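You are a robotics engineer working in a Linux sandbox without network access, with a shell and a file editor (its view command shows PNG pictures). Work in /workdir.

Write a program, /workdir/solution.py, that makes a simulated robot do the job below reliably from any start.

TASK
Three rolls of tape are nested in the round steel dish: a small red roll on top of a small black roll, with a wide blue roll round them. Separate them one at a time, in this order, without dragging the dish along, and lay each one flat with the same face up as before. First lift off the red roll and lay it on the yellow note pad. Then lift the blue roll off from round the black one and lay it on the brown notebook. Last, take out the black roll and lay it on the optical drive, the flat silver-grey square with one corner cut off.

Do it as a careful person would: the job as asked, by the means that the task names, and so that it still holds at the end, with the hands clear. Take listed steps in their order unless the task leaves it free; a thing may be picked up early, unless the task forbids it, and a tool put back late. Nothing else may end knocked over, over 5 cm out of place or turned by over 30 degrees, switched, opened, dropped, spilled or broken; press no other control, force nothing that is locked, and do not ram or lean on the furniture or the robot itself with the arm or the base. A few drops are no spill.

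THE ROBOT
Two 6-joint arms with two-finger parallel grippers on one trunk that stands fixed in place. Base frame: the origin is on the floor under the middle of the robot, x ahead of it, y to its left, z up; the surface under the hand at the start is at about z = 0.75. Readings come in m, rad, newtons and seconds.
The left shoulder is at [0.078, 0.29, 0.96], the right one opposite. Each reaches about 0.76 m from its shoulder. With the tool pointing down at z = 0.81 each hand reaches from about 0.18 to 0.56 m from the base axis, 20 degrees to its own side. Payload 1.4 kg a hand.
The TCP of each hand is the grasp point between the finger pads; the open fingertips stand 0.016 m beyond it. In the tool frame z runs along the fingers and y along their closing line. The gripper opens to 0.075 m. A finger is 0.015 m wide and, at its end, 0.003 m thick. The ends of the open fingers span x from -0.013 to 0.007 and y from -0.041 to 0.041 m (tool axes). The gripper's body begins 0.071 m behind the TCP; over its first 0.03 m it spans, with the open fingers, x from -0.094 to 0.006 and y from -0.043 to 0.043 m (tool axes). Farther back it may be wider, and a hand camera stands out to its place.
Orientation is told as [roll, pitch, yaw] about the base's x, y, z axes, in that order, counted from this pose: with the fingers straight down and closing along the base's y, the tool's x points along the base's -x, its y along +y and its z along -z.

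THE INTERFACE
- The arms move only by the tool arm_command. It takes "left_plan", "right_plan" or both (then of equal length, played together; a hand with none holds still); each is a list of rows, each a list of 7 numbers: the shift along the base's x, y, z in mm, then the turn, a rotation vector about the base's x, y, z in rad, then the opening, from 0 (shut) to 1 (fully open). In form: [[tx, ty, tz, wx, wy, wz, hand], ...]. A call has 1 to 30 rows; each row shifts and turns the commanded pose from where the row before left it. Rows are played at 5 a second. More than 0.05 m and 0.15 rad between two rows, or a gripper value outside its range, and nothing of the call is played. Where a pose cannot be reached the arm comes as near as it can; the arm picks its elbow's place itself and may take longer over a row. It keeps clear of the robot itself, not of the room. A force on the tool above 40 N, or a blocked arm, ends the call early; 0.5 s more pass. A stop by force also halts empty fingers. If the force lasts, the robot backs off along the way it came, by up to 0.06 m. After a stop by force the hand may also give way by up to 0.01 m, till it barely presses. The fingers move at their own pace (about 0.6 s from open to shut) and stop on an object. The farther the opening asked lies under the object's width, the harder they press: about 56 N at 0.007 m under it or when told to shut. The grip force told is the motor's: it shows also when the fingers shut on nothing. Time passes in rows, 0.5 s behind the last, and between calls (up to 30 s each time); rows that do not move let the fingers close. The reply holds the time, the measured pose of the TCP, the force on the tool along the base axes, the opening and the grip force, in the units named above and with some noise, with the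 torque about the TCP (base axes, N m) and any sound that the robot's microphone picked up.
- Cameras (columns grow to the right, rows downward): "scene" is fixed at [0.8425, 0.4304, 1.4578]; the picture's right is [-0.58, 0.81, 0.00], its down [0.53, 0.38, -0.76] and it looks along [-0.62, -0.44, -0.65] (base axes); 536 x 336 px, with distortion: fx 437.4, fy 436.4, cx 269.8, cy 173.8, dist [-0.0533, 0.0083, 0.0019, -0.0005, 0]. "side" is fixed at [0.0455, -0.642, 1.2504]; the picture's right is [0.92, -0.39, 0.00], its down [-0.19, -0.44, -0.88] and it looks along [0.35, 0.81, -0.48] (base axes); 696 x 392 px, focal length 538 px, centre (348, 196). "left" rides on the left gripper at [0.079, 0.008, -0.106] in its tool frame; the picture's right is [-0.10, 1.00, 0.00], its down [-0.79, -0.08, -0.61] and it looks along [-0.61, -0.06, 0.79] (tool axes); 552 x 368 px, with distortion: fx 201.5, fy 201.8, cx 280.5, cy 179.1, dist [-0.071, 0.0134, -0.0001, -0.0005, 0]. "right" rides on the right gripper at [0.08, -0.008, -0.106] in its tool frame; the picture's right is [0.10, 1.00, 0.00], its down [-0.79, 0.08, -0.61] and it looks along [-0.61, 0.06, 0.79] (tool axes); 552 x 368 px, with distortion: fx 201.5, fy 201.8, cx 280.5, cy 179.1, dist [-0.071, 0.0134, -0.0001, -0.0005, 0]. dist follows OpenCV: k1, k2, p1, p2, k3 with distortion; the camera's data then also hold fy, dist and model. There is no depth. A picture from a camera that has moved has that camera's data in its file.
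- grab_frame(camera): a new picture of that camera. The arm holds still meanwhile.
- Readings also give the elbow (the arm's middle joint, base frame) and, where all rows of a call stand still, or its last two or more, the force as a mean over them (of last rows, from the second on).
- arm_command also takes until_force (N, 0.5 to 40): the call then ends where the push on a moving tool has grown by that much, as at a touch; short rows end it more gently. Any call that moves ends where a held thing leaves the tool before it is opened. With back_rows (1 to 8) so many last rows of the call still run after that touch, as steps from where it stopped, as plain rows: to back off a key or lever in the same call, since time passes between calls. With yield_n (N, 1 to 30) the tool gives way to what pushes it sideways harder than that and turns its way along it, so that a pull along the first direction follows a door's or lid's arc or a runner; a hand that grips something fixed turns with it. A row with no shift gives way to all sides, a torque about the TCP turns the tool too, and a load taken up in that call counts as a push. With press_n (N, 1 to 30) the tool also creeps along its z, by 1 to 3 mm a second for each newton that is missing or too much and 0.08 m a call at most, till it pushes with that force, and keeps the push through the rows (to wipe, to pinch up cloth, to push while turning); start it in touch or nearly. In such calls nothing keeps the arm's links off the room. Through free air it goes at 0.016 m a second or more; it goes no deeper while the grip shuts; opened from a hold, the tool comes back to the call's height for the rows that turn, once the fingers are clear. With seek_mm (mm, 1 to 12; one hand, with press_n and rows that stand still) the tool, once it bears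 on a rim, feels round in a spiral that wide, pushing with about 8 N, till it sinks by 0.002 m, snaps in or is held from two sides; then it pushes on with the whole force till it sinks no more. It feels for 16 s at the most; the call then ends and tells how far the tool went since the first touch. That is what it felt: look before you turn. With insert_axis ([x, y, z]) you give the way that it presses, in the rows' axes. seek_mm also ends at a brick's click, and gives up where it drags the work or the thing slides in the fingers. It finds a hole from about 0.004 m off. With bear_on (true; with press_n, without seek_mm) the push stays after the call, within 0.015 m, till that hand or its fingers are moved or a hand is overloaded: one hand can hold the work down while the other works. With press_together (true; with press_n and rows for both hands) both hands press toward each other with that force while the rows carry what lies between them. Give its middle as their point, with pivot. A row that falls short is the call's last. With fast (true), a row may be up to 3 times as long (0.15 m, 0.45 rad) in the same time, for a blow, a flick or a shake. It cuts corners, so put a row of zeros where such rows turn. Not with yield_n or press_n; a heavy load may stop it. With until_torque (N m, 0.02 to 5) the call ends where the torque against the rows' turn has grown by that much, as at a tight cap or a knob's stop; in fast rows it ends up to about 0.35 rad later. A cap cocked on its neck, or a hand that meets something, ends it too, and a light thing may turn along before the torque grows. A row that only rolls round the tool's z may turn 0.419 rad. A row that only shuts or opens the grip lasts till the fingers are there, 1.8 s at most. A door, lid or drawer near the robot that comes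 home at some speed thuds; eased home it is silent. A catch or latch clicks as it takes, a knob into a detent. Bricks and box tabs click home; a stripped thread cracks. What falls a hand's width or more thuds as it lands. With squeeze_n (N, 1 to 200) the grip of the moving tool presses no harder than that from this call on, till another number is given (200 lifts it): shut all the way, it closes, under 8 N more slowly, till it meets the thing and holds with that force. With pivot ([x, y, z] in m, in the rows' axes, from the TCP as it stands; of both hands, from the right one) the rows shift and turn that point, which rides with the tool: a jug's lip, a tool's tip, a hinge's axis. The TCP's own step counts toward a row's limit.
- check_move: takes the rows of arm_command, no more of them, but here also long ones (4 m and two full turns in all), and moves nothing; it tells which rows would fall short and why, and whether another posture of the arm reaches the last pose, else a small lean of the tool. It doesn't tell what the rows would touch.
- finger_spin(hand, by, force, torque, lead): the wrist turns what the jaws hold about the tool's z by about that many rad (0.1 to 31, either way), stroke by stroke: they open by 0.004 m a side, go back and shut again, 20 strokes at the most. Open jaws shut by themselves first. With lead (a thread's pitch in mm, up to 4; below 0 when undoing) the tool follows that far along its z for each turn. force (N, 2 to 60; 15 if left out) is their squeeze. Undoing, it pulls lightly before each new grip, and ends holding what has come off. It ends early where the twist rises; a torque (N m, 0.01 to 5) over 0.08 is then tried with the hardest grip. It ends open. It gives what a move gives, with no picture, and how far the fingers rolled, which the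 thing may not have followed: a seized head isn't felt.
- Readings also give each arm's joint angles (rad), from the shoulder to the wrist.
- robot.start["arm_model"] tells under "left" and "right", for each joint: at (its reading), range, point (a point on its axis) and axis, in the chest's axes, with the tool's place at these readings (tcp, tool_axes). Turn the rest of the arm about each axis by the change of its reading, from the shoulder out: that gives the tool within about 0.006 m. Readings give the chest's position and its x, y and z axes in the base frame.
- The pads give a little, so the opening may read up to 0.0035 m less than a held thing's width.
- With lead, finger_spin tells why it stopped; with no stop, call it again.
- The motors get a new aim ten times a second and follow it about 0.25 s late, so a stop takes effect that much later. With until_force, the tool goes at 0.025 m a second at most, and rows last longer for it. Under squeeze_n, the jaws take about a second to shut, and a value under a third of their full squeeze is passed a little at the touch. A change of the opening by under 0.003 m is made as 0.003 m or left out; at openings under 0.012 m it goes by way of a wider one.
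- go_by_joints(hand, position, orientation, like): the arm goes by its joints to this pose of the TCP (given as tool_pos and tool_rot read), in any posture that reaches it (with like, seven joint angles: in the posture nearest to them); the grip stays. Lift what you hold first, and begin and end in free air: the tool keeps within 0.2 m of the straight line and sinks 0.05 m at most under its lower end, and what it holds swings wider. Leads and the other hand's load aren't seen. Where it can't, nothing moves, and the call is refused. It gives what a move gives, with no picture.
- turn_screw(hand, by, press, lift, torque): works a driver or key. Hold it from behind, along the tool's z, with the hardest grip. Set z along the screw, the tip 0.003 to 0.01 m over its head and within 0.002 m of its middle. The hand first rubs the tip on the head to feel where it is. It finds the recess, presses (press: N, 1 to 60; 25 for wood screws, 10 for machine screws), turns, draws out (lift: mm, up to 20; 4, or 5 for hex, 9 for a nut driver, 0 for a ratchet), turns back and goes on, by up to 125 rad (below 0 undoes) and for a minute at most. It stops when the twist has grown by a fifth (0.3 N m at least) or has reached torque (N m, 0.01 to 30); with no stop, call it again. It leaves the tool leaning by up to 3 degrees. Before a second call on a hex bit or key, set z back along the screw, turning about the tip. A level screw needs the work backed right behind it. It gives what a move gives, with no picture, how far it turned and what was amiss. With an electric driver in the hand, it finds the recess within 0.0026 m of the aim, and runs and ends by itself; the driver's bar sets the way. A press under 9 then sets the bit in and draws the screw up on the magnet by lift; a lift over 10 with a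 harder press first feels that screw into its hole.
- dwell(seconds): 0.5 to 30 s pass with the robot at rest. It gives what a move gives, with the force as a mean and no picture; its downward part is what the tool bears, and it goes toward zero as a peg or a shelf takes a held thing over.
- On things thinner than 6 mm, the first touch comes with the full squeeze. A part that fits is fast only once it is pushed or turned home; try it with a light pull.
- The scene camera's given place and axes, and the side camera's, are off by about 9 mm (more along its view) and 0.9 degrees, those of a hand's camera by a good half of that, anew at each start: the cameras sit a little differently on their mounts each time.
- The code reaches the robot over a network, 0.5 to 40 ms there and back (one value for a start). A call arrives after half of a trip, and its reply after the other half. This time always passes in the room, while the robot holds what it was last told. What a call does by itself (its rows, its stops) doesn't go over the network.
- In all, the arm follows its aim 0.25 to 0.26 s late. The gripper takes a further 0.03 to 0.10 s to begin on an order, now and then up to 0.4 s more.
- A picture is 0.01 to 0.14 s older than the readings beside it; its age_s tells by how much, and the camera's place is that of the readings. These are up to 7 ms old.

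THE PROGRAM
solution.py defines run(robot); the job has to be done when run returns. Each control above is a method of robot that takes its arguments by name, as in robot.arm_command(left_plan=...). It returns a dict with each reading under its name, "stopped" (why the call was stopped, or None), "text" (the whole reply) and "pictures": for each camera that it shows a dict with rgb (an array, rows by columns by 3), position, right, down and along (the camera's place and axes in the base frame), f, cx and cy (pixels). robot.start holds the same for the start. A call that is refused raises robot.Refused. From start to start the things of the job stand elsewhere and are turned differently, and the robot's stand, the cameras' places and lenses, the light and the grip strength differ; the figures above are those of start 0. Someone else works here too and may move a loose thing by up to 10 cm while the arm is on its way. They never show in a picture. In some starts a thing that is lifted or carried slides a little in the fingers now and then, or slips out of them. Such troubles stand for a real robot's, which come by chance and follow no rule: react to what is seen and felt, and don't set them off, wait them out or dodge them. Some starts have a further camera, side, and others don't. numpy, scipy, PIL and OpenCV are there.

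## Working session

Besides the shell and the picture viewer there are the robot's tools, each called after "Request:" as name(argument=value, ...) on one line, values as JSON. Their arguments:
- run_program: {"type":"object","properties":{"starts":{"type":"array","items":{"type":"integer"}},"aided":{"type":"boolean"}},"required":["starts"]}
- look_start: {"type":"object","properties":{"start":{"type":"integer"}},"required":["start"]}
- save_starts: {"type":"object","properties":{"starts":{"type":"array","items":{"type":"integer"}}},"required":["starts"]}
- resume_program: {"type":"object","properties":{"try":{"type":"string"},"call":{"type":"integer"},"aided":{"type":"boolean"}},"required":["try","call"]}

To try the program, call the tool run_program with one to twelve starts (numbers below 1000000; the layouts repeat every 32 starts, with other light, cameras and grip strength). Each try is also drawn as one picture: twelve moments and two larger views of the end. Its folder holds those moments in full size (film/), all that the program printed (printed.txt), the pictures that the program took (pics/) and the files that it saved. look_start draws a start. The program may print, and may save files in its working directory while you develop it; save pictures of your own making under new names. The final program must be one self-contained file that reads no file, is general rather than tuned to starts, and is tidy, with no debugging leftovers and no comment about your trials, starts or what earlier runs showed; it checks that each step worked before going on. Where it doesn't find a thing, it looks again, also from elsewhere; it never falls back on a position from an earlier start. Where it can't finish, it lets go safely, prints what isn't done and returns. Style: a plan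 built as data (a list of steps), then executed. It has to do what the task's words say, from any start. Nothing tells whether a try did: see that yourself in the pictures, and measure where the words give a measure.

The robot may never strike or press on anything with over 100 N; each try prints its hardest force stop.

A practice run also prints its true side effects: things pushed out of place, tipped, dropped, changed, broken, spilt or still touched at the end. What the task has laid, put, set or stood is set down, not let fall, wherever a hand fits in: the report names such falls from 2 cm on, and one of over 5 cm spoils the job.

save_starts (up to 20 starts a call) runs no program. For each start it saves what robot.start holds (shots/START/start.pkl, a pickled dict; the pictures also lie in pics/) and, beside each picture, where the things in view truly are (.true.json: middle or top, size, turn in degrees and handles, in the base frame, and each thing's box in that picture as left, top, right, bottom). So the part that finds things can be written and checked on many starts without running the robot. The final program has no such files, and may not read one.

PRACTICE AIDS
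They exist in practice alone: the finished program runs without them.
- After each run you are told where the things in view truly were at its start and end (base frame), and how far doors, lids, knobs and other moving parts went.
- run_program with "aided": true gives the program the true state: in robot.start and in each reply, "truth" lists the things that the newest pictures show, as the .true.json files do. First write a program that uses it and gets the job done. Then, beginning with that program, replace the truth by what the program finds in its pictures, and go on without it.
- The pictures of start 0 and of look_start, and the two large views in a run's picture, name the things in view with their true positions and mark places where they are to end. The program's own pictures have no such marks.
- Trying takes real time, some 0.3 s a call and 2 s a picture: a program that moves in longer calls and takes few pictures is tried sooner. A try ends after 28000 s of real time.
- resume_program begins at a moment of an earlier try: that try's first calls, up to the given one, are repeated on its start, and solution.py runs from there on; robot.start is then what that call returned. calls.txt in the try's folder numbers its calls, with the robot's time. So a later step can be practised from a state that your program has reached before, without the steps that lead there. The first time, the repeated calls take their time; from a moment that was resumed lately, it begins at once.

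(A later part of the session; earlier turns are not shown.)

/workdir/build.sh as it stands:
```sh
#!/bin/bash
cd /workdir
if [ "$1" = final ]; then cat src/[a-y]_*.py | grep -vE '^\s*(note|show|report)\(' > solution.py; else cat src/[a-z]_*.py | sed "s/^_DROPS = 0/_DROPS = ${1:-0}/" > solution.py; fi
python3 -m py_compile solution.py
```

```bash
cd /workdir && cat src/g_grips.py src/h_job.py
```

```text
# ---------------------------------------------------------------- choosing grips and places

PINCH = np.array([-0.001, 0.0, 0.010])
TIP_CORNERS = np.array([[0.005, 0.0, 0.016], [-0.002, 0.0, 0.016]])
CAMERA_BOX = np.array(list(product((0.056, 0.085, 0.112), (-0.034, 0, 0.034), (-0.086, -0.14))))
GRIP_DEPTH = {RED: 0.012, BLUE: 0.015, BLACK: 0.014}
LEAN_COSTS = {15: 0, 20: 1, 7: 1.5, 25: 2, 30: 3, 0: 3, 35: 5, 40: 8, 45: 13}
SWINGS, MOST_TILT = np.radians(np.arange(-90, 91, 15)), np.radians(57)
CARRY_LEVEL = FIRST_LEVELS[DISH] + 0.014
LOOK_LEVEL, LOOK_LEAN = TABLE + 0.13, np.radians(15)
NEAREST_X = 0.3
DETOUR_COST = 40


@dataclass
class Grip:
    """A way to take a roll: across the whole of it (side 0), or by its wall at one side."""
    hand: Hand
    roll: Roll
    side: int
    lean: float
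    depth: float
    heading: float = 0.0

    @property
    def width(self):
        return self.roll.radius - self.roll.hole if self.side else 2 * self.roll.radius

    @property
    def opening(self):
        return self.width + 0.0045 if self.side else FULL_OPENING

    @property
    def release_opening(self):
        return self.width + min(0.016, self.roll.hole / 2) if self.side else FULL_OPENING

    @property
    def hold(self):
        """The tool's pose in the roll's frame."""
        rotation = tool_pose((0, 0, 0), 0, self.lean)[:3, :3]
        wall, lowest = (self.roll.hole + self.roll.radius) / 2, (TIP_CORNERS @ rotation.T)[:, 2].min()
        return pose([-(rotation @ PINCH)[0], self.side * wall, -lowest - self.depth], rotation)

    def tool_at(self, frame, height=0.0):
        return lying(frame[:3, 3] + height * frame[:3, 2], self.heading, frame[:3, 2]) @ self.hold


def cheapest(hand, goals, costs, spare, lifts=(0.0, 0.04)):
    """The index and cost of the cheapest goal that the hand reaches and can rise from; the cost may be infinite."""
    order = np.argsort(costs)[:np.isfinite(costs).sum()]
    for chunk in np.split(order, range(40, len(order), 160)) if len(order) else ():
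        reached = hand.reaches(np.concatenate([shifted(goals[chunk], lift * UP) for lift in lifts]), spare)
        reached = reached.reshape(len(lifts), -1).all(0)
        if reached.any():
            return chunk[reached.argmax()], costs[chunk[reached.argmax()]]
    return 0, np.inf


def crowding(world, goals, opening, wanted):
    """One for each millimetre that the hand at these goals lacks of the wanted room."""
    fingers = [finger_edges(opening, side, (16, 8, 0, -10, -25, -50, -70)).reshape(-1, 3) for side in (-1, 1)]
    points = carry_each(goals, np.vstack(fingers + [CAMERA_BOX]))
    room = np.minimum(world.clearance(points), points[..., 2].min(1) - TABLE)
    return np.where(room > -0.005, 1000 * np.maximum(0, wanted - room), np.inf)


def choose_seat(world, grip, hold, places, costs, spare):
    """The best pose of the held roll on one of these places, and its cost."""
    seats = np.array([lying(place + grip.roll.height * UP, grip.hand.linkage.bearing(place) + swing)
                      for place in places for swing in SWINGS])
    room = world.clearance(carry_each(shifted(seats, 0.004 * UP), grip.roll.corners), but=[grip.roll])
    costs = np.add.outer(costs, np.abs(SWINGS)).ravel() + 2000 * np.maximum(0, 0.003 - room)
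    costs += crowding(world, seats @ hold, grip.release_opening, 0.004)
    index, cost = cheapest(grip.hand, seats @ hold, costs, spare)
    return seats[index], cost


def seat_on(world, grip, hold, support, spare):
    """The held roll's pose on the support, as near to the middle as reach and room allow, and its cost."""
    distances = np.arange(0.004, 0.75 * support.leeway, 0.004)
    ways = round_directions(6) @ turn(UP * grip.hand.linkage.bearing(world.centre(support))).T
    offsets = np.vstack([np.zeros(3), *np.multiply.outer(distances, ways)])
    costs = np.linalg.norm(offsets, axis=1) / 0.0025
    return choose_seat(world, grip, hold, world.centre(support) + offsets, costs, spare)


def seat_aside(world, grip, hold, overview, near):
    """The held roll's pose on a bare part of the table, near this place."""
    places = np.array(list(product(np.arange(NEAREST_X + 0.05, 0.56, 0.03), np.arange(-0.5, 0.51, 0.03), [TABLE])))
    sizes = np.linspace(0, grip.roll.radius + 0.035, 6)
    discs = places[:, None] + np.vstack([size * round_directions(24) for size in sizes])
    clutter = sample(overview.rgb, overview.project(discs)).std(1).mean(1)
    crowded = np.maximum(0, -world.clearance(discs))
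    costs = np.linalg.norm(places - near, axis=1) / 0.02 + clutter / 2 + 4000 * crowded
    return choose_seat(world, grip, hold, places, costs, 0.01)[0]


def choose_grip(world, hands, roll, support, failures):
    """The grip that suits both the roll and its support best; tool poses that have failed count against it."""
    frame, best, least = world.poses[roll], None, np.inf
    sides = (0, -1, 1) if 2 * roll.radius < FULL_OPENING else (-1, 1)
    for shallower, lean, side, hand in product((0, 0.004), LEAN_COSTS, sides, hands):
        grip = Grip(hand, roll, side, np.radians(lean), GRIP_DEPTH[roll] - shallower)
        cost = (LEAN_COSTS[lean] + shallower / 0.001 + 6 * (side != 0 and 0 in sides)
                + np.linalg.norm(frame[:2, 3] - hand.linkage.foot[:2]) / 0.2)
        if cost >= least:
            continue
        turned = [replace(grip, heading=hand.linkage.bearing(frame[:3, 3]) + swing) for swing in SWINGS]
        goals = np.array([option.tool_at(frame) for option in turned])
        way_down = [shifted(goals, height * frame[:3, 2]) for height in (0.035, 0.02, 0.01, 0)]
        costs = cost + 2 * np.abs(SWINGS) + np.max([crowding(world, step, grip.opening, 0.002) for step in way_down], 0)
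        costs[-goals[:, 2, 2] < np.cos(MOST_TILT)] = np.inf
        for failure in failures:
            costs += 5 * (np.abs(goals - failure)[:, :3] < [0.3, 0.3, 0.3, 0.02]).all((1, 2))
        index, cost = cheapest(hand, goals, np.where(costs < least, costs, np.inf), 0.008)
        if cost < least:
            cost += min(seat_on(world, grip, grip.hold, support, 0.01)[1], DETOUR_COST)
        if cost < least:
            best, least = turned[index], cost
    if best is None:
        raise Setback(f"no hand gets at the {roll.name}")
    note("grip", roll.name, best.hand.name, "side", best.side, "lean", np.degrees(best.lean), "swing", np.degrees(best.heading - best.hand.linkage.bearing(frame[:3, 3])), "depth", best.depth, "cost", least)
    return best


def choose_viewpoint(hand, view, stance, place, radius, side, elsewhere=False):
    """The tool pose that shows most of a ring round the place, from this side; stance is the pose right over it."""
    offsets = list(product(np.arange(-0.28, 0.05, 0.04), np.arange(-0.16, 0.17, 0.04), [0]))
    swings = np.repeat(np.linspace(-1.6, 1.6, 9), len(offsets))
    spots = np.array([lying(place * [1, 1, 0], hand.linkage.bearing(place) + swing) @ pose(offset)
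                      for swing, offset in zip(swings, offsets * 9)])
    goals = spots @ stance
    ring = carry_each(hand.tool @ np.linalg.inv(goals), place + radius * round_directions(36))
    shares = sample(cv2.erode(view.free, np.ones((15, 15))), view.project(ring)).mean(1)
    facing = unit((goals @ hand.mount)[:, :3, 3] - place)[:, :2] @ side[:2]
    ways = np.linalg.norm(goals[:, :3, 3] - hand.tool[:3, 3], axis=1)
    costs = (2 * np.linalg.norm(spots[:, :2, 3] - place[:2], axis=1) + 0.5 * ways - shares - facing
             + 0.1 * np.abs(swings) + 2 * (spots[:, 0, 3] < NEAREST_X) + elsewhere * (ways < 0.07))
    index, cost = cheapest(hand, goals, costs, 0.006, lifts=(0.0,))
    return goals[index] if np.isfinite(cost) else hand.tool


# ---------------------------------------------------------------- the job

NEARBY = np.array([[0, 0, 0], [-0.08, 0, 0], [0, 0.1, 0], [0, -0.1, 0], [0.08, 0, 0]])
EMPTY_WIDTH = 0.004
MOST_LEAN = np.radians(48)  # to lay a roll flat at more, the camera would touch the table


class Job:
    """The hands, what is known of the things, and the roll being carried: its grip and its pose in the tool frame."""

    def __init__(self, robot):
        self.robot, self.world = robot, World()
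        self.hands = [Hand(robot, name) for name in ("left", "right")]
        self.hand = self.grip = self.held = self.overview = None
        self.held_in_view, self.dropped, self.failures = False, False, []
        self.missed_landings, self.times_lost = 0, dict.fromkeys(TOP_DOWN, 0)

    # Getting about

    def park(self, hand, heading_degrees=120):
        side = np.sign(hand.linkage.foot[1])
        hand.rise_to(LOOK_LEVEL - 0.01, pace=0.03)
        hand.move(tool_pose([0.13, side * 0.57, TABLE + 0.21], side * np.radians(heading_degrees), 0), pace=0.045)

    def use(self, hand):
        """Work with this hand, or with none, and have the other out of the way."""
        if self.hand not in (None, hand):
            self.park(self.hand)
        self.hand = hand

    def hand_for(self, place):
        """The hand on this place's side, with a liking for the one that is at work."""
        return min(self.hands, key=lambda hand: abs(place[1] - hand.linkage.foot[1]) - 0.3 * (hand is self.hand))

    def regain(self):
        """Feel whether a roll is in the hand, and rise clear of the things."""
        if self.hand is None:
            return
        self.hand.pause()
        if self.grip and self.hand.width < EMPTY_WIDTH:
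            self.let_go(dropped=True)
        if self.grip:
            self.lift()
        else:
            self.hand.rise_to(min(self.hand.tool[2, 3] + 0.025, LOOK_LEVEL - 0.04), pace=0.01)
            self.hand.rise_to(LOOK_LEVEL - 0.04, pace=0.025)
            self.hand.opening = FULL_OPENING

    # Looking

    def held_pose(self):
        return self.hand.tool @ self.held

    def droop(self):
        """How much lower than it was last measured the held roll may hang."""
        return 0.0 if self.held_in_view else 0.02

    def look(self):
        """A picture from the hand; a carried roll is measured in it and marked as being in the way."""
        view = self.hand.look()
        if self.grip:
            self.measure_held(view)
            view.cover(carry(self.held_pose(), self.grip.roll.corners))
        return view

    def measure_held(self, view):
        roll, tool = self.grip.roll, self.hand.tool
        matches = convincing([match_from(view, roll, self.held_pose(), NEARLY_KNOWN)], 0.3, 0.65, -1)
        if not matches:
            slides = [pose([along, 0, out] + PINCH, turn([0, twist, 0])) @ pose(-PINCH) for along, out, twist
                      in product((-0.008, 0, 0.008), (-0.003, 0.004, 0.011), (-0.4, -0.2, 0, 0.2, 0.4))]
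            matches = convincing([match_from(view, roll, tool @ slide @ self.held, NEARLY_KNOWN) for slide in slides],
                                 0.3, 0.5, -1)
        match = best_of(matches)
        show(view, roll, match)
        if match is None:
            self.hand.pause()
        if self.hand.width < EMPTY_WIDTH:
            raise Setback(f"the {roll.name} has slipped out")
        self.held_in_view = match is not None and -match.pose[:3, 2] @ tool[:3, 2] > np.cos(MOST_LEAN)
        if self.held_in_view:
            normal = match.pose[:3, 2]
            forward = unit(np.cross(tool[:3, 1], normal))
            self.held = inverse(tool) @ pose(match.pose[:3, 3], np.c_[forward, np.cross(normal, forward), normal])
        note("held", inverse(self.held)[:3, 3] * 1000, np.degrees(np.arcsin(inverse(self.held)[[0, 2], [2, 1]])), self.hand.width)

    def follow(self, thing, needed=True):
        """See again a thing that the hand is closing in on; one that only hides from close by is trusted in the end."""
        if not self.world.track(self.hand, self.look(), thing) and needed and self.times_lost[thing] < 3:
            self.times_lost[thing] += 1
            raise Setback(f"the {thing.name} is not where it was")

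    def inspect(self, thing, place, side, elsewhere=False):
        """Go where the place shows well and look for the thing there; return all that was found."""
        hand = self.hand
        view = hand.last_view()
        if self.grip:
            view.cover(carry(self.held_pose(), self.grip.roll.corners))
            stance = pose((CARRY_LEVEL + self.droop() + self.grip.roll.height) * UP) @ inverse(self.held)
            hand.move(choose_viewpoint(hand, view, stance, place, 0.85 * thing.radius, side), pace=0.025)
        else:
            stance = tool_pose(LOOK_LEVEL * UP, 0, LOOK_LEAN)
            hand.move(choose_viewpoint(hand, view, stance, place, 0.08, side, elsewhere), pace=0.045)
        return self.world.search(hand, self.look(), thing, place)

    def fixed_views(self):
        self.use(None)
        for camera in ("scene", "side"):
            if camera in self.robot.start["pictures"]:
                yield View(self.robot.grab_frame(camera=camera)["pictures"][camera])

    def places_for(self, thing):
        """Where to look for a thing, and from which side: round its last place, where a fixed camera shows it,
        then all over the table. A roll that does not show at once may have fallen and lean on something."""
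        world = self.world
        for index, offset in enumerate(NEARBY if thing in world.poses else ()):
            if index and thing in world.loose:
                yield world.centre(thing), unit(offset)
            yield world.centre(thing) + offset, UP
            self.hand.doubt = FIRST_DOUBT
            if index and isinstance(thing, Roll):
                world.loose.setdefault(thing, [])
        if not self.grip:
            if any(world.scan(view, thing) for view in self.fixed_views()):
                yield from product(world.centre(thing) + NEARBY, [UP])
            for y, x in product(np.linspace(-0.5, 0.5, 5), (0.36, 0.58)):
                yield np.array([x, y, world.level(thing)]), UP

    def locate(self, thing, hand=None):
        """Find a thing with a hand's camera; return all that showed with it, or nothing."""
        world = self.world
        for place, side in self.places_for(thing):
            if not self.grip:
                self.use(hand or self.hand_for(place))
            if thing in world.loose:
                world.loose[thing] = []
            found = self.inspect(thing, place, side)
            if thing not in found and world.loose.get(thing):
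                found = self.inspect(thing, world.centre(thing), world.poses[thing][:3, 2], elsewhere=True)
            if thing in found:
                return found
        if not self.grip:
            raise Setback(f"the {thing.name} is nowhere to be seen")
        return set()

    # Handling

    def pick(self, roll, support):
        world = self.world
        grip = choose_grip(world, self.hands, roll, support, self.failures)
        if grip.hand is not self.hand:
            self.locate(roll, grip.hand)
            grip = choose_grip(world, [grip.hand], roll, support, self.failures)
        self.failures.append(grip.tool_at(world.poses[roll]))
        self.line_up(grip)
        self.reach_down(grip)
        self.close(grip)
        self.failures.clear()
        self.lift()

    def line_up(self, grip):
        """Bring the fingertips just over their places at the roll."""
        def over(height):
            return grip.tool_at(self.world.poses[grip.roll], grip.depth + height)

        hand, tolerance = self.hand, 0.0007 if grip.side else 0.0015
        hand.opening = grip.opening
        hand.move(hand.drawn_in(shifted(over(0.025), 0.035 * UP)), pace=0.04)
        hand.move(over(0.025), pace=0.02)
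        self.follow(grip.roll)
        for attempt in range(6):
            hand.settle(over(0.005), tolerance, pace=0.01)
            self.follow(grip.roll)
            miss = carry(inverse(over(0.005)), hand.tool[:3, 3])
            note("miss", miss * 1000)
            if np.all(np.abs(miss) < (1 + attempt / 5) * np.array([0.002, tolerance, 0.0025])):
                return
        raise Setback(f"the fingers do not line up with the {grip.roll.name}")

    def reach_down(self, grip):
        """Slide the fingers down beside the roll, and see that nothing holds them up."""
        def check(height):
            miss = carry(inverse(grip.tool_at(self.world.poses[grip.roll], height)), self.hand.tool[:3, 3])
            note("down", miss * 1000)
            if np.linalg.norm(miss) > 0.008:
                raise Setback(f"the fingers do not get down beside the {grip.roll.name}")

        self.hand.move(grip.tool_at(self.world.poses[grip.roll], 0.003), pace=0.006)
        check(0.003)
        self.hand.settle(grip.tool_at(self.world.poses[grip.roll]), 0.002, pace=0.004)
        self.follow(grip.roll, needed=False)
        check(0.0)

    def close(self, grip):
        hand = self.hand
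        self.grip, self.held = grip, inverse(hand.tool) @ self.world.poses.pop(grip.roll)
        self.world.loose.pop(grip.roll, None)
        hand.set_opening(0.0)
        hand.pause()
        note("shut", hand.width)
        if abs(hand.width - grip.width) > 0.005:
            self.let_go(dropped=True)
            hand.set_opening(grip.opening)
            raise Setback(f"the fingers did not shut on the {grip.roll.name} as they should")

    def lift(self):
        """Raise the held roll clear of the dish, and farther if it has slid in the fingers on the way."""
        for _ in range(2):
            self.look()
            lowest = carry(self.held_pose(), self.grip.roll.corners)[:, 2].min() - self.droop()
            self.hand.rise_to(self.hand.tool[2, 3] + CARRY_LEVEL - lowest, pace=0.008)

    def let_go(self, dropped):
        """Note that the roll is out of the hand: lying where it was held, or loose somewhere near."""
        self.world.poses[self.grip.roll] = self.held_pose()
        if dropped:
            self.world.loose[self.grip.roll] = []
        self.grip, self.held, self.dropped, self.missed_landings = None, None, dropped, 0

    def lay(self, support):
        """Lay the held roll on the support; where that cannot be done with this grip, lay it aside."""
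        world, roll = self.world, self.grip.roll
        found = self.locate(support)
        seat, cost = seat_on(world, self.grip, inverse(self.held), support, 0.004)
        if not found or not np.isfinite(cost):
            self.lay_aside(world.centre(support))
            return
        offset = shifted(seat, -world.centre(support))
        note("seat", offset[:3, 3] * 1000, cost)
        self.lower(lambda: shifted(offset, world.centre(support)), support)
        world.poses[roll] = lying(np.r_[world.centre(roll)[:2], world.level(support) + roll.height])

    def lay_aside(self, near):
        roll = self.grip.roll
        seat = seat_aside(self.world, self.grip, inverse(self.held), self.overview, near)
        note("aside", seat[:3, 3].round(3).tolist())
        self.lower(lambda: seat, None)
        self.world.poses[roll] = seat

    def lower(self, seat, support):
        """Bring the held roll down in stages, looking after each, then press it lightly on its seat and open.

        A roll that has twisted in the fingers may land on its edge and get no lower, so each miss adds slack.
        """
        def goal(height):
            return shifted(seat(), height * UP) @ inverse(self.held)

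        def watch(needed):
            return self.follow(support, needed) if support else self.look()

        hand, grip = self.hand, self.grip
        hand.move(hand.drawn_in(goal(CARRY_LEVEL + self.droop() + grip.roll.height - seat()[2, 3])), pace=0.025)
        watch(needed=True)
        for height in (0.022, 0.007):
            hand.settle(goal(height), 0.002, pace=0.012)
            watch(needed=height > 0.01)
        hand.move(goal(-0.003), pace=0.004)
        watch(needed=False)
        miss = (self.held_pose() - seat())[:3, 3]
        note("touch", miss * 1000)
        slack = self.droop() + 0.006 * self.missed_landings
        if np.hypot(*miss[:2]) > 0.009 + slack or miss[2] > 0.006 + slack:
            self.missed_landings += 1
            raise Setback(f"the {grip.roll.name} did not come down on its place")
        self.let_go(dropped=False)
        hand.set_opening(grip.release_opening)

    # The steps of the plan; each tells whether its aim is seen to be met

    def prepare(self):
        for hand in self.hands:
            for heading_degrees in (120, 90, 150):
                self.park(hand, heading_degrees)
                if hand.calibrate():
                    break
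        return True

    def survey(self):
        world, wanted = self.world, (RED, BLUE, *SUPPORTS)
        for view in self.fixed_views():
            self.overview = self.overview or view
            if all([thing in world.poses or world.scan(view, thing) for thing in wanted]):
                break
        for thing in wanted:
            if thing not in world.poses:
                self.locate(thing)
        for thing in (BLACK, DISH):
            world.poses[thing] = lying(np.r_[world.centre(BLUE)[:2], FIRST_LEVELS[thing]])
        return True

    def transfer(self, roll, support):
        """A roll that fell is taken up again wherever it lies, so that it ends up set down."""
        def laid():
            return not self.dropped and self.world.lies_on(roll, support)

        if not self.grip:
            if not self.dropped and not laid():
                self.locate(support)
            if support not in self.locate(roll) and laid():
                self.locate(support)
            note("on", roll.name, (inverse(self.world.poses[support]) @ self.world.poses[roll])[:3, 3] * 1000)
            if laid():
                return True
            self.pick(roll, support)
        self.lay(support)
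        return False

    def withdraw(self):
        if self.grip:
            self.lay_aside(self.held_pose()[:3, 3])
            return False
        self.use(None)
        return True


# ---------------------------------------------------------------- the plan

@dataclass(frozen=True)
class Step:
    aim: str
    action: object
    things: tuple = ()


PLAN = [
    Step("clear the view and check the hand cameras", Job.prepare),
    Step("find the rolls and their places", Job.survey),
    Step("lay the red roll on the yellow note pad", Job.transfer, (RED, PAD)),
    Step("lay the blue roll on the brown notebook", Job.transfer, (BLUE, NOTEBOOK)),
    Step("lay the black roll on the optical drive", Job.transfer, (BLACK, DRIVE)),
    Step("see that the blue roll still lies on the notebook", Job.transfer, (BLUE, NOTEBOOK)),
    Step("see that the red roll still lies on the note pad", Job.transfer, (RED, PAD)),
]
LAST_STEP = Step("let go and draw the hands clear", Job.withdraw)
ATTEMPTS = 10


def carry_out(job, step):
    for _ in range(ATTEMPTS):
        try:
            job.regain()
            if step.action(job, *step.things):
                return True
        except Setback as setback:
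            print(f"Setback in '{step.aim}': {setback}")
            note("SETBACK", setback)
    return False


def run(robot):
    job, undone = Job(robot), list(PLAN)
    while undone and carry_out(job, undone[0]):
        undone.pop(0)
    if not carry_out(job, LAST_STEP):
        undone.append(LAST_STEP)
    for step in undone:
        print(f"Not done: {step.aim}")
```

```bash
cd /workdir && ./build.sh final && wc -l solution.py && awk 'length > 120 {print FILENAME": "FNR": "length}' solution.py; grep -nE 'note\(|show\(|report\(|open\(|pickle|_DROPS|truth' solution.py; python3 -m pyflakes solution.py 2>/dev/null; cp solution.py solution_046.py
```

```text
1417 solution.py
```

Request:
run_program(starts=[752022,768023,784024,800025,816026,832027,848028,864029,880030,896031,912000])

```text
start 752022: the program ran to its end; ended at 207 s after 145 calls; force stops 0; side effects: none; picture: runs/046_start752022/film.png
truly, at the start (base frame, m): insulating tape middle [0.4, 0.089, 0.792], turned -90.0 degrees; sticky notes middle [0.514, -0.183, 0.755], turned -155.0 degrees; masking tape middle [0.4, 0.089, 0.776], turned -90.0 degrees; brown notebook middle [0.576, -0.022, 0.753], turned -169.0 degrees; insulating tape middle [0.4, 0.089, 0.773], turned -90.0 degrees; optical drive middle [0.504, 0.272, 0.756], turned -136.0 degrees; steel parts dish middle [0.4, 0.089, 0.771], turned -90.0 degrees; brown notebook cover middle [0.576, -0.022, 0.758], turned to -0.0 degrees (shut 0.0, open 180.0)
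truly, at the end (base frame, m): insulating tape middle [0.515, -0.185, 0.769], turned -120.0 degrees; sticky notes middle [0.514, -0.183, 0.755], turned -155.0 degrees; masking tape middle [0.575, -0.023, 0.771], turned -121.0 degrees; brown notebook middle [0.576, -0.022, 0.753], turned -169.0 degrees; insulating tape middle [0.506, 0.275, 0.772], turned -59.0 degrees; optical drive middle [0.505, 0.272, 0.756], turned -136.0 degrees
truly, parts that move: brown notebook cover turns from 0 (shut) to 180 (open) degrees: -0 at the start, -0 to -0 on the way, -0 at the end; green notebook cover turns from 0 (shut) to 180 (open) degrees: -0 at the start, -0 to -0 on the way, -0 at the end; laptop lid turns from 0 (shut) to 130 (open) degrees: -0 at the start, -0 to -0 on the way, -0 at the end; battery lock slider slides from 0 (shut) to 6 (open) mm: 0 at the start, 0 to 0 on the way, 0 at the end; memory clip on the battery side slides from 0 (shut) to 4 (open) mm: 0 at the start, 0 to 0 on the way, 0 at the end

start 768023: the program ran to its end; ended at 175 s after 140 calls; force stops 0; side effects: none; picture: runs/046_start768023/film.png
truly, at the start (base frame, m): insulating tape middle [0.4, -0.271, 0.792], turned -90.0 degrees; sticky notes middle [0.504, -0.429, 0.755], turned 162.0 degrees; masking tape middle [0.4, -0.271, 0.776], turned -90.0 degrees; brown notebook middle [0.57, -0.271, 0.753], turned 0.0 degrees; insulating tape middle [0.4, -0.271, 0.773], turned -90.0 degrees; optical drive middle [0.508, -0.098, 0.756], turned 101.0 degrees; steel parts dish middle [0.4, -0.271, 0.771], turned -90.0 degrees; brown notebook cover middle [0.57, -0.271, 0.758], turned to -0.0 degrees (shut 0.0, open 180.0)
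truly, at the end (base frame, m): insulating tape middle [0.505, -0.43, 0.769], turned -111.0 degrees; sticky notes middle [0.504, -0.429, 0.755], turned 162.0 degrees; masking tape middle [0.569, -0.27, 0.771], turned -91.0 degrees; brown notebook middle [0.57, -0.271, 0.753], turned 0.0 degrees; insulating tape middle [0.509, -0.094, 0.772], turned -70.0 degrees; optical drive middle [0.508, -0.098, 0.756], turned 101.0 degrees; steel parts dish middle [0.4, -0.271, 0.771], turned -90.0 degrees
truly, parts that move: brown notebook cover turns from 0 (shut) to 180 (open) degrees: -0 at the start, -0 to -0 on the way, -0 at the end; green notebook cover turns from 0 (shut) to 180 (open) degrees: -0 at the start, -0 to -0 on the way, -0 at the end

start 784024: the program ran to its end; ended at 216 s after 151 calls; force stops 0; side effects: none; picture: runs/046_start784024/film.png
truly, at the start (base frame, m): insulating tape middle [0.35, -0.039, 0.792], turned -90.0 degrees; sticky notes middle [0.466, -0.338, 0.755], turned -54.0 degrees; masking tape middle [0.35, -0.039, 0.776], turned -90.0 degrees; brown notebook middle [0.55, 0.04, 0.753], turned -4.0 degrees; insulating tape middle [0.35, -0.039, 0.773], turned -90.0 degrees; optical drive middle [0.355, 0.242, 0.756], turned 12.0 degrees; steel parts dish middle [0.35, -0.039, 0.771], turned -90.0 degrees; brown notebook cover middle [0.551, 0.04, 0.758], turned to -0.0 degrees (shut 0.0, open 180.0); green notebook cover middle [0.689, -0.286, 0.757], turned to -0.0 degrees (shut 0.0, open 180.0); green notebook middle [0.689, -0.285, 0.753], turned -94.0 degrees; usb charger middle [0.704, -0.038, 0.764], turned 124.0 degrees
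truly, at the end (base frame, m): insulating tape middle [0.471, -0.335, 0.769], turned -137.0 degrees; sticky notes middle [0.466, -0.338, 0.755], turned -54.0 degrees; masking tape middle [0.545, 0.042, 0.771], turned -112.0 degrees; brown notebook middle [0.55, 0.04, 0.753], turned -4.0 degrees; insulating tape middle [0.353, 0.242, 0.772], turned -52.0 degrees; optical drive middle [0.355, 0.242, 0.756], turned 12.0 degrees
truly, parts that move: brown notebook cover turns from 0 (shut) to 180 (open) degrees: -0 at the start, -0 to -0 on the way, -0 at the end; green notebook cover turns from 0 (shut) to 180 (open) degrees: -0 at the start, -0 to -0 on the way, -0 at the end

start 800025: the program ran to its end; ended at 182 s after 143 calls; force stops 0; side effects: none; picture: runs/046_start800025/film.png
truly, at the start (base frame, m): insulating tape middle [0.4, -0.23, 0.792], turned -90.0 degrees; sticky notes middle [0.5, -0.428, 0.755], turned 143.0 degrees; masking tape middle [0.4, -0.23, 0.776], turned -90.0 degrees; brown notebook middle [0.554, -0.236, 0.753], turned 166.0 degrees; insulating tape middle [0.4, -0.23, 0.773], turned -90.0 degrees; optical drive middle [0.479, 0.091, 0.756], turned -166.0 degrees; steel parts dish middle [0.4, -0.23, 0.771], turned -90.0 degrees; brown notebook cover middle [0.553, -0.236, 0.758], turned to -0.0 degrees (shut 0.0, open 180.0)
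truly, at the end (base frame, m): insulating tape middle [0.507, -0.428, 0.769], turned -118.0 degrees; sticky notes middle [0.5, -0.428, 0.755], turned 143.0 degrees; masking tape middle [0.555, -0.235, 0.771], turned -95.0 degrees; brown notebook middle [0.554, -0.236, 0.753], turned 166.0 degrees; insulating tape middle [0.48, 0.094, 0.772], turned -59.0 degrees; optical drive middle [0.48, 0.091, 0.756], turned -166.0 degrees
truly, parts that move: brown notebook cover turns from 0 (shut) to 180 (open) degrees: -0 at the start, -0 to -0 on the way, -0 at the end; green notebook cover turns from 0 (shut) to 180 (open) degrees: -0 at the start, -0 to -0 on the way, -0 at the end

start 816026: the program ran to its end; ended at 239 s after 156 calls; force stops 0; side effects: none; picture: runs/046_start816026/film.png
truly, at the start (base frame, m): insulating tape middle [0.4, -0.164, 0.792], turned -90.0 degrees; sticky notes middle [0.428, -0.346, 0.755], turned -36.0 degrees; masking tape middle [0.4, -0.164, 0.776], turned -90.0 degrees; brown notebook middle [0.568, -0.231, 0.753], turned 11.0 degrees; insulating tape middle [0.4, -0.164, 0.773], turned -90.0 degrees; optical drive middle [0.457, 0.17, 0.756], turned -92.0 degrees; steel parts dish middle [0.4, -0.164, 0.771], turned -90.0 degrees; brown notebook cover middle [0.568, -0.231, 0.758], turned to -0.0 degrees (shut 0.0, open 180.0)
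truly, at the end (base frame, m): insulating tape middle [0.429, -0.346, 0.769], turned -119.0 degrees; sticky notes middle [0.428, -0.346, 0.755], turned -36.0 degrees; masking tape middle [0.569, -0.232, 0.771], turned -105.0 degrees; brown notebook middle [0.568, -0.231, 0.753], turned 11.0 degrees; insulating tape middle [0.461, 0.17, 0.772], turned -54.0 degrees; optical drive middle [0.457, 0.17, 0.756], turned -92.0 degrees
truly, parts that move: brown notebook cover turns from 0 (shut) to 180 (open) degrees: -0 at the start, -0 to -0 on the way, -0 at the end; green notebook cover turns from 0 (shut) to 180 (open) degrees: -0 at the start, -0 to -0 on the way, -0 at the end; test button slides from 0 (shut) to 2 (open) mm: -0 at the start, -0 to -0 on the way, -0 at the end

start 832027: the program ran to its end; ended at 184 s after 146 calls; force stops 0; side effects: none; picture: runs/046_start832027/film.png
truly, at the start (base frame, m): insulating tape middle [0.35, -0.15, 0.792], turned -90.0 degrees; sticky notes middle [0.369, -0.291, 0.755], turned -26.0 degrees; masking tape middle [0.35, -0.15, 0.776], turned -90.0 degrees; brown notebook middle [0.539, -0.035, 0.753], turned -178.0 degrees; insulating tape middle [0.35, -0.15, 0.773], turned -90.0 degrees; optical drive middle [0.365, 0.038, 0.756], turned 1.0 degrees; steel parts dish middle [0.35, -0.15, 0.771], turned -90.0 degrees; brown notebook cover middle [0.538, -0.035, 0.758], turned to -0.0 degrees (shut 0.0, open 180.0)
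truly, at the end (base frame, m): insulating tape middle [0.37, -0.292, 0.769], turned -116.0 degrees; sticky notes middle [0.369, -0.291, 0.755], turned -26.0 degrees; masking tape middle [0.54, -0.036, 0.771], turned -104.0 degrees; brown notebook middle [0.539, -0.035, 0.753], turned -178.0 degrees; insulating tape middle [0.365, 0.039, 0.772], turned -69.0 degrees; optical drive middle [0.365, 0.038, 0.756], turned 1.0 degrees
truly, parts that move: brown notebook cover turns from 0 (shut) to 180 (open) degrees: -0 at the start, -0 to -0 on the way, -0 at the end; green notebook cover turns from 0 (shut) to 180 (open) degrees: -0 at the start, -0 to -0 on the way, -0 at the end

start 848028: the program ran to its end; ended at 210 s after 146 calls; force stops 0; side effects: none; picture: runs/046_start848028/film.png
truly, at the start (base frame, m): insulating tape middle [0.4, -0.133, 0.792], turned -90.0 degrees; sticky notes middle [0.441, -0.389, 0.755], turned -73.0 degrees; masking tape middle [0.4, -0.133, 0.776], turned -90.0 degrees; brown notebook middle [0.599, -0.113, 0.753], turned 123.0 degrees; insulating tape middle [0.4, -0.133, 0.773], turned -90.0 degrees; optical drive middle [0.584, 0.123, 0.756], turned -97.0 degrees; steel parts dish middle [0.4, -0.133, 0.771], turned -90.0 degrees; brown notebook cover middle [0.599, -0.113, 0.758], turned to -0.0 degrees (shut 0.0, open 180.0)
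truly, at the end (base frame, m): insulating tape middle [0.444, -0.391, 0.769], turned -127.0 degrees; sticky notes middle [0.441, -0.389, 0.755], turned -73.0 degrees; masking tape middle [0.599, -0.114, 0.771], turned -139.0 degrees; brown notebook middle [0.599, -0.113, 0.753], turned 124.0 degrees; insulating tape middle [0.589, 0.124, 0.772], turned -57.0 degrees; optical drive middle [0.584, 0.123, 0.756], turned -97.0 degrees
truly, parts that move: brown notebook cover turns from 0 (shut) to 180 (open) degrees: -0 at the start, -0 to -0 on the way, -0 at the end; green notebook cover turns from 0 (shut) to 180 (open) degrees: -0 at the start, -0 to -0 on the way, -0 at the end

start 864029: the program ran to its end; ended at 236 s after 169 calls; force stops 0; side effects: none; picture: runs/046_start864029/film.png
truly, at the start (base frame, m): insulating tape middle [0.45, 0.118, 0.792], turned -90.0 degrees; sticky notes middle [0.595, -0.108, 0.755], turned 94.0 degrees; masking tape middle [0.45, 0.118, 0.776], turned -90.0 degrees; brown notebook middle [0.634, 0.103, 0.753], turned 76.0 degrees; insulating tape middle [0.45, 0.118, 0.773], turned -90.0 degrees; optical drive middle [0.429, 0.384, 0.756], turned -152.0 degrees; steel parts dish middle [0.45, 0.118, 0.771], turned -90.0 degrees; brown notebook cover middle [0.634, 0.103, 0.758], turned to -0.0 degrees (shut 0.0, open 180.0)
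truly, at the end (base frame, m): insulating tape middle [0.598, -0.109, 0.769], turned -117.0 degrees; sticky notes middle [0.595, -0.108, 0.755], turned 94.0 degrees; masking tape middle [0.636, 0.104, 0.771], turned -109.0 degrees; brown notebook middle [0.634, 0.103, 0.753], turned 76.0 degrees; insulating tape middle [0.43, 0.385, 0.772], turned -50.0 degrees; optical drive middle [0.429, 0.384, 0.756], turned -152.0 degrees
truly, parts that move: brown notebook cover turns from 0 (shut) to 180 (open) degrees: -0 at the start, -0 to -0 on the way, -0 at the end; green notebook cover turns from 0 (shut) to 180 (open) degrees: -0 at the start, -0 to -0 on the way, -0 at the end; laptop lid turns from 0 (shut) to 130 (open) degrees: -0 at the start, -0 to -0 on the way, -0 at the end; battery lock slider slides from 0 (shut) to 6 (open) mm: 0 at the start, 0 to 0 on the way, 0 at the end

start 880030: the program ran to its end; ended at 188 s after 140 calls; force stops 0; side effects: none; picture: runs/046_start880030/film.png
truly, at the start (base frame, m): insulating tape middle [0.45, -0.175, 0.792], turned -90.0 degrees; sticky notes middle [0.475, -0.428, 0.755], turned -103.0 degrees; masking tape middle [0.45, -0.175, 0.776], turned -90.0 degrees; brown notebook middle [0.625, -0.144, 0.753], turned 110.0 degrees; insulating tape middle [0.45, -0.175, 0.773], turned -90.0 degrees; optical drive middle [0.503, 0.081, 0.756], turned -139.0 degrees; steel parts dish middle [0.45, -0.175, 0.771], turned -90.0 degrees; brown notebook cover middle [0.625, -0.144, 0.758], turned to -0.0 degrees (shut 0.0, open 180.0)
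truly, at the end (base frame, m): insulating tape middle [0.474, -0.429, 0.769], turned -125.0 degrees; sticky notes middle [0.475, -0.428, 0.755], turned -103.0 degrees; masking tape middle [0.623, -0.145, 0.771], turned -118.0 degrees; brown notebook middle [0.625, -0.144, 0.753], turned 110.0 degrees; insulating tape middle [0.504, 0.083, 0.772], turned -65.0 degrees; optical drive middle [0.503, 0.081, 0.756], turned -139.0 degrees
truly, parts that move: brown notebook cover turns from 0 (shut) to 180 (open) degrees: -0 at the start, -0 to -0 on the way, -0 at the end; green notebook cover turns from 0 (shut) to 180 (open) degrees: -0 at the start, -0 to -0 on the way, -0 at the end

start 896031: the program ran to its end; ended at 187 s after 149 calls; force stops 0; side effects: none; picture: runs/046_start896031/film.png
truly, at the start (base frame, m): insulating tape middle [0.35, -0.126, 0.792], turned -90.0 degrees; sticky notes middle [0.523, -0.264, 0.755], turned 102.0 degrees; masking tape middle [0.35, -0.126, 0.776], turned -90.0 degrees; brown notebook middle [0.527, -0.111, 0.753], turned 67.0 degrees; insulating tape middle [0.35, -0.126, 0.773], turned -90.0 degrees; optical drive middle [0.443, 0.067, 0.756], turned 84.0 degrees; steel parts dish middle [0.35, -0.126, 0.771], turned -90.0 degrees; brown notebook cover middle [0.527, -0.111, 0.758], turned to -0.0 degrees (shut 0.0, open 180.0)
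truly, at the end (base frame, m): insulating tape middle [0.527, -0.263, 0.769], turned -116.0 degrees; sticky notes middle [0.523, -0.264, 0.755], turned 102.0 degrees; masking tape middle [0.528, -0.108, 0.771], turned -99.0 degrees; brown notebook middle [0.527, -0.111, 0.753], turned 67.0 degrees; insulating tape middle [0.444, 0.068, 0.772], turned -76.0 degrees; optical drive middle [0.443, 0.067, 0.756], turned 84.0 degrees
truly, parts that move: brown notebook cover turns from 0 (shut) to 180 (open) degrees: -0 at the start, -0 to -0 on the way, -0 at the end; green notebook cover turns from 0 (shut) to 180 (open) degrees: -0 at the start, -0 to -0 on the way, -0 at the end

start 912000: the program ran to its end; ended at 199 s after 141 calls; force stops 0; side effects: none; picture: runs/046_start912000/film.png
truly, at the start (base frame, m): insulating tape middle [0.35, 0.048, 0.792], turned -90.0 degrees; sticky notes middle [0.426, -0.228, 0.755], turned -162.0 degrees; masking tape middle [0.35, 0.048, 0.776], turned -90.0 degrees; brown notebook middle [0.524, 0.039, 0.753], turned 156.0 degrees; insulating tape middle [0.35, 0.048, 0.773], turned -90.0 degrees; optical drive middle [0.337, 0.294, 0.756], turned -157.0 degrees; steel parts dish middle [0.35, 0.048, 0.771], turned -90.0 degrees; brown notebook cover middle [0.524, 0.039, 0.758], turned to -0.0 degrees (shut 0.0, open 180.0)
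truly, at the end (base frame, m): insulating tape middle [0.425, -0.228, 0.769], turned -128.0 degrees; sticky notes middle [0.426, -0.228, 0.755], turned -162.0 degrees; masking tape middle [0.523, 0.041, 0.771], turned -61.0 degrees; brown notebook middle [0.524, 0.039, 0.753], turned 156.0 degrees; insulating tape middle [0.342, 0.292, 0.772], turned -49.0 degrees; optical drive middle [0.337, 0.294, 0.756], turned -156.0 degrees
truly, parts that move: brown notebook cover turns from 0 (shut) to 180 (open) degrees: -0 at the start, -0 to -0 on the way, -0 at the end; green notebook cover turns from 0 (shut) to 180 (open) degrees: -0 at the start, -0 to -0 on the way, -0 at the end
```

```bash
cd /workdir && for d in runs/046_*; do echo "$d: $(cat $d/printed.txt | tr '\n' '|')"; done
```

```text
runs/046_start752022: 
runs/046_start768023: 
runs/046_start784024: 
runs/046_start800025: 
runs/046_start816026: 
runs/046_start832027: 
runs/046_start848028: 
runs/046_start864029: 
runs/046_start880030: 
runs/046_start896031: 
runs/046_start912000: 
```

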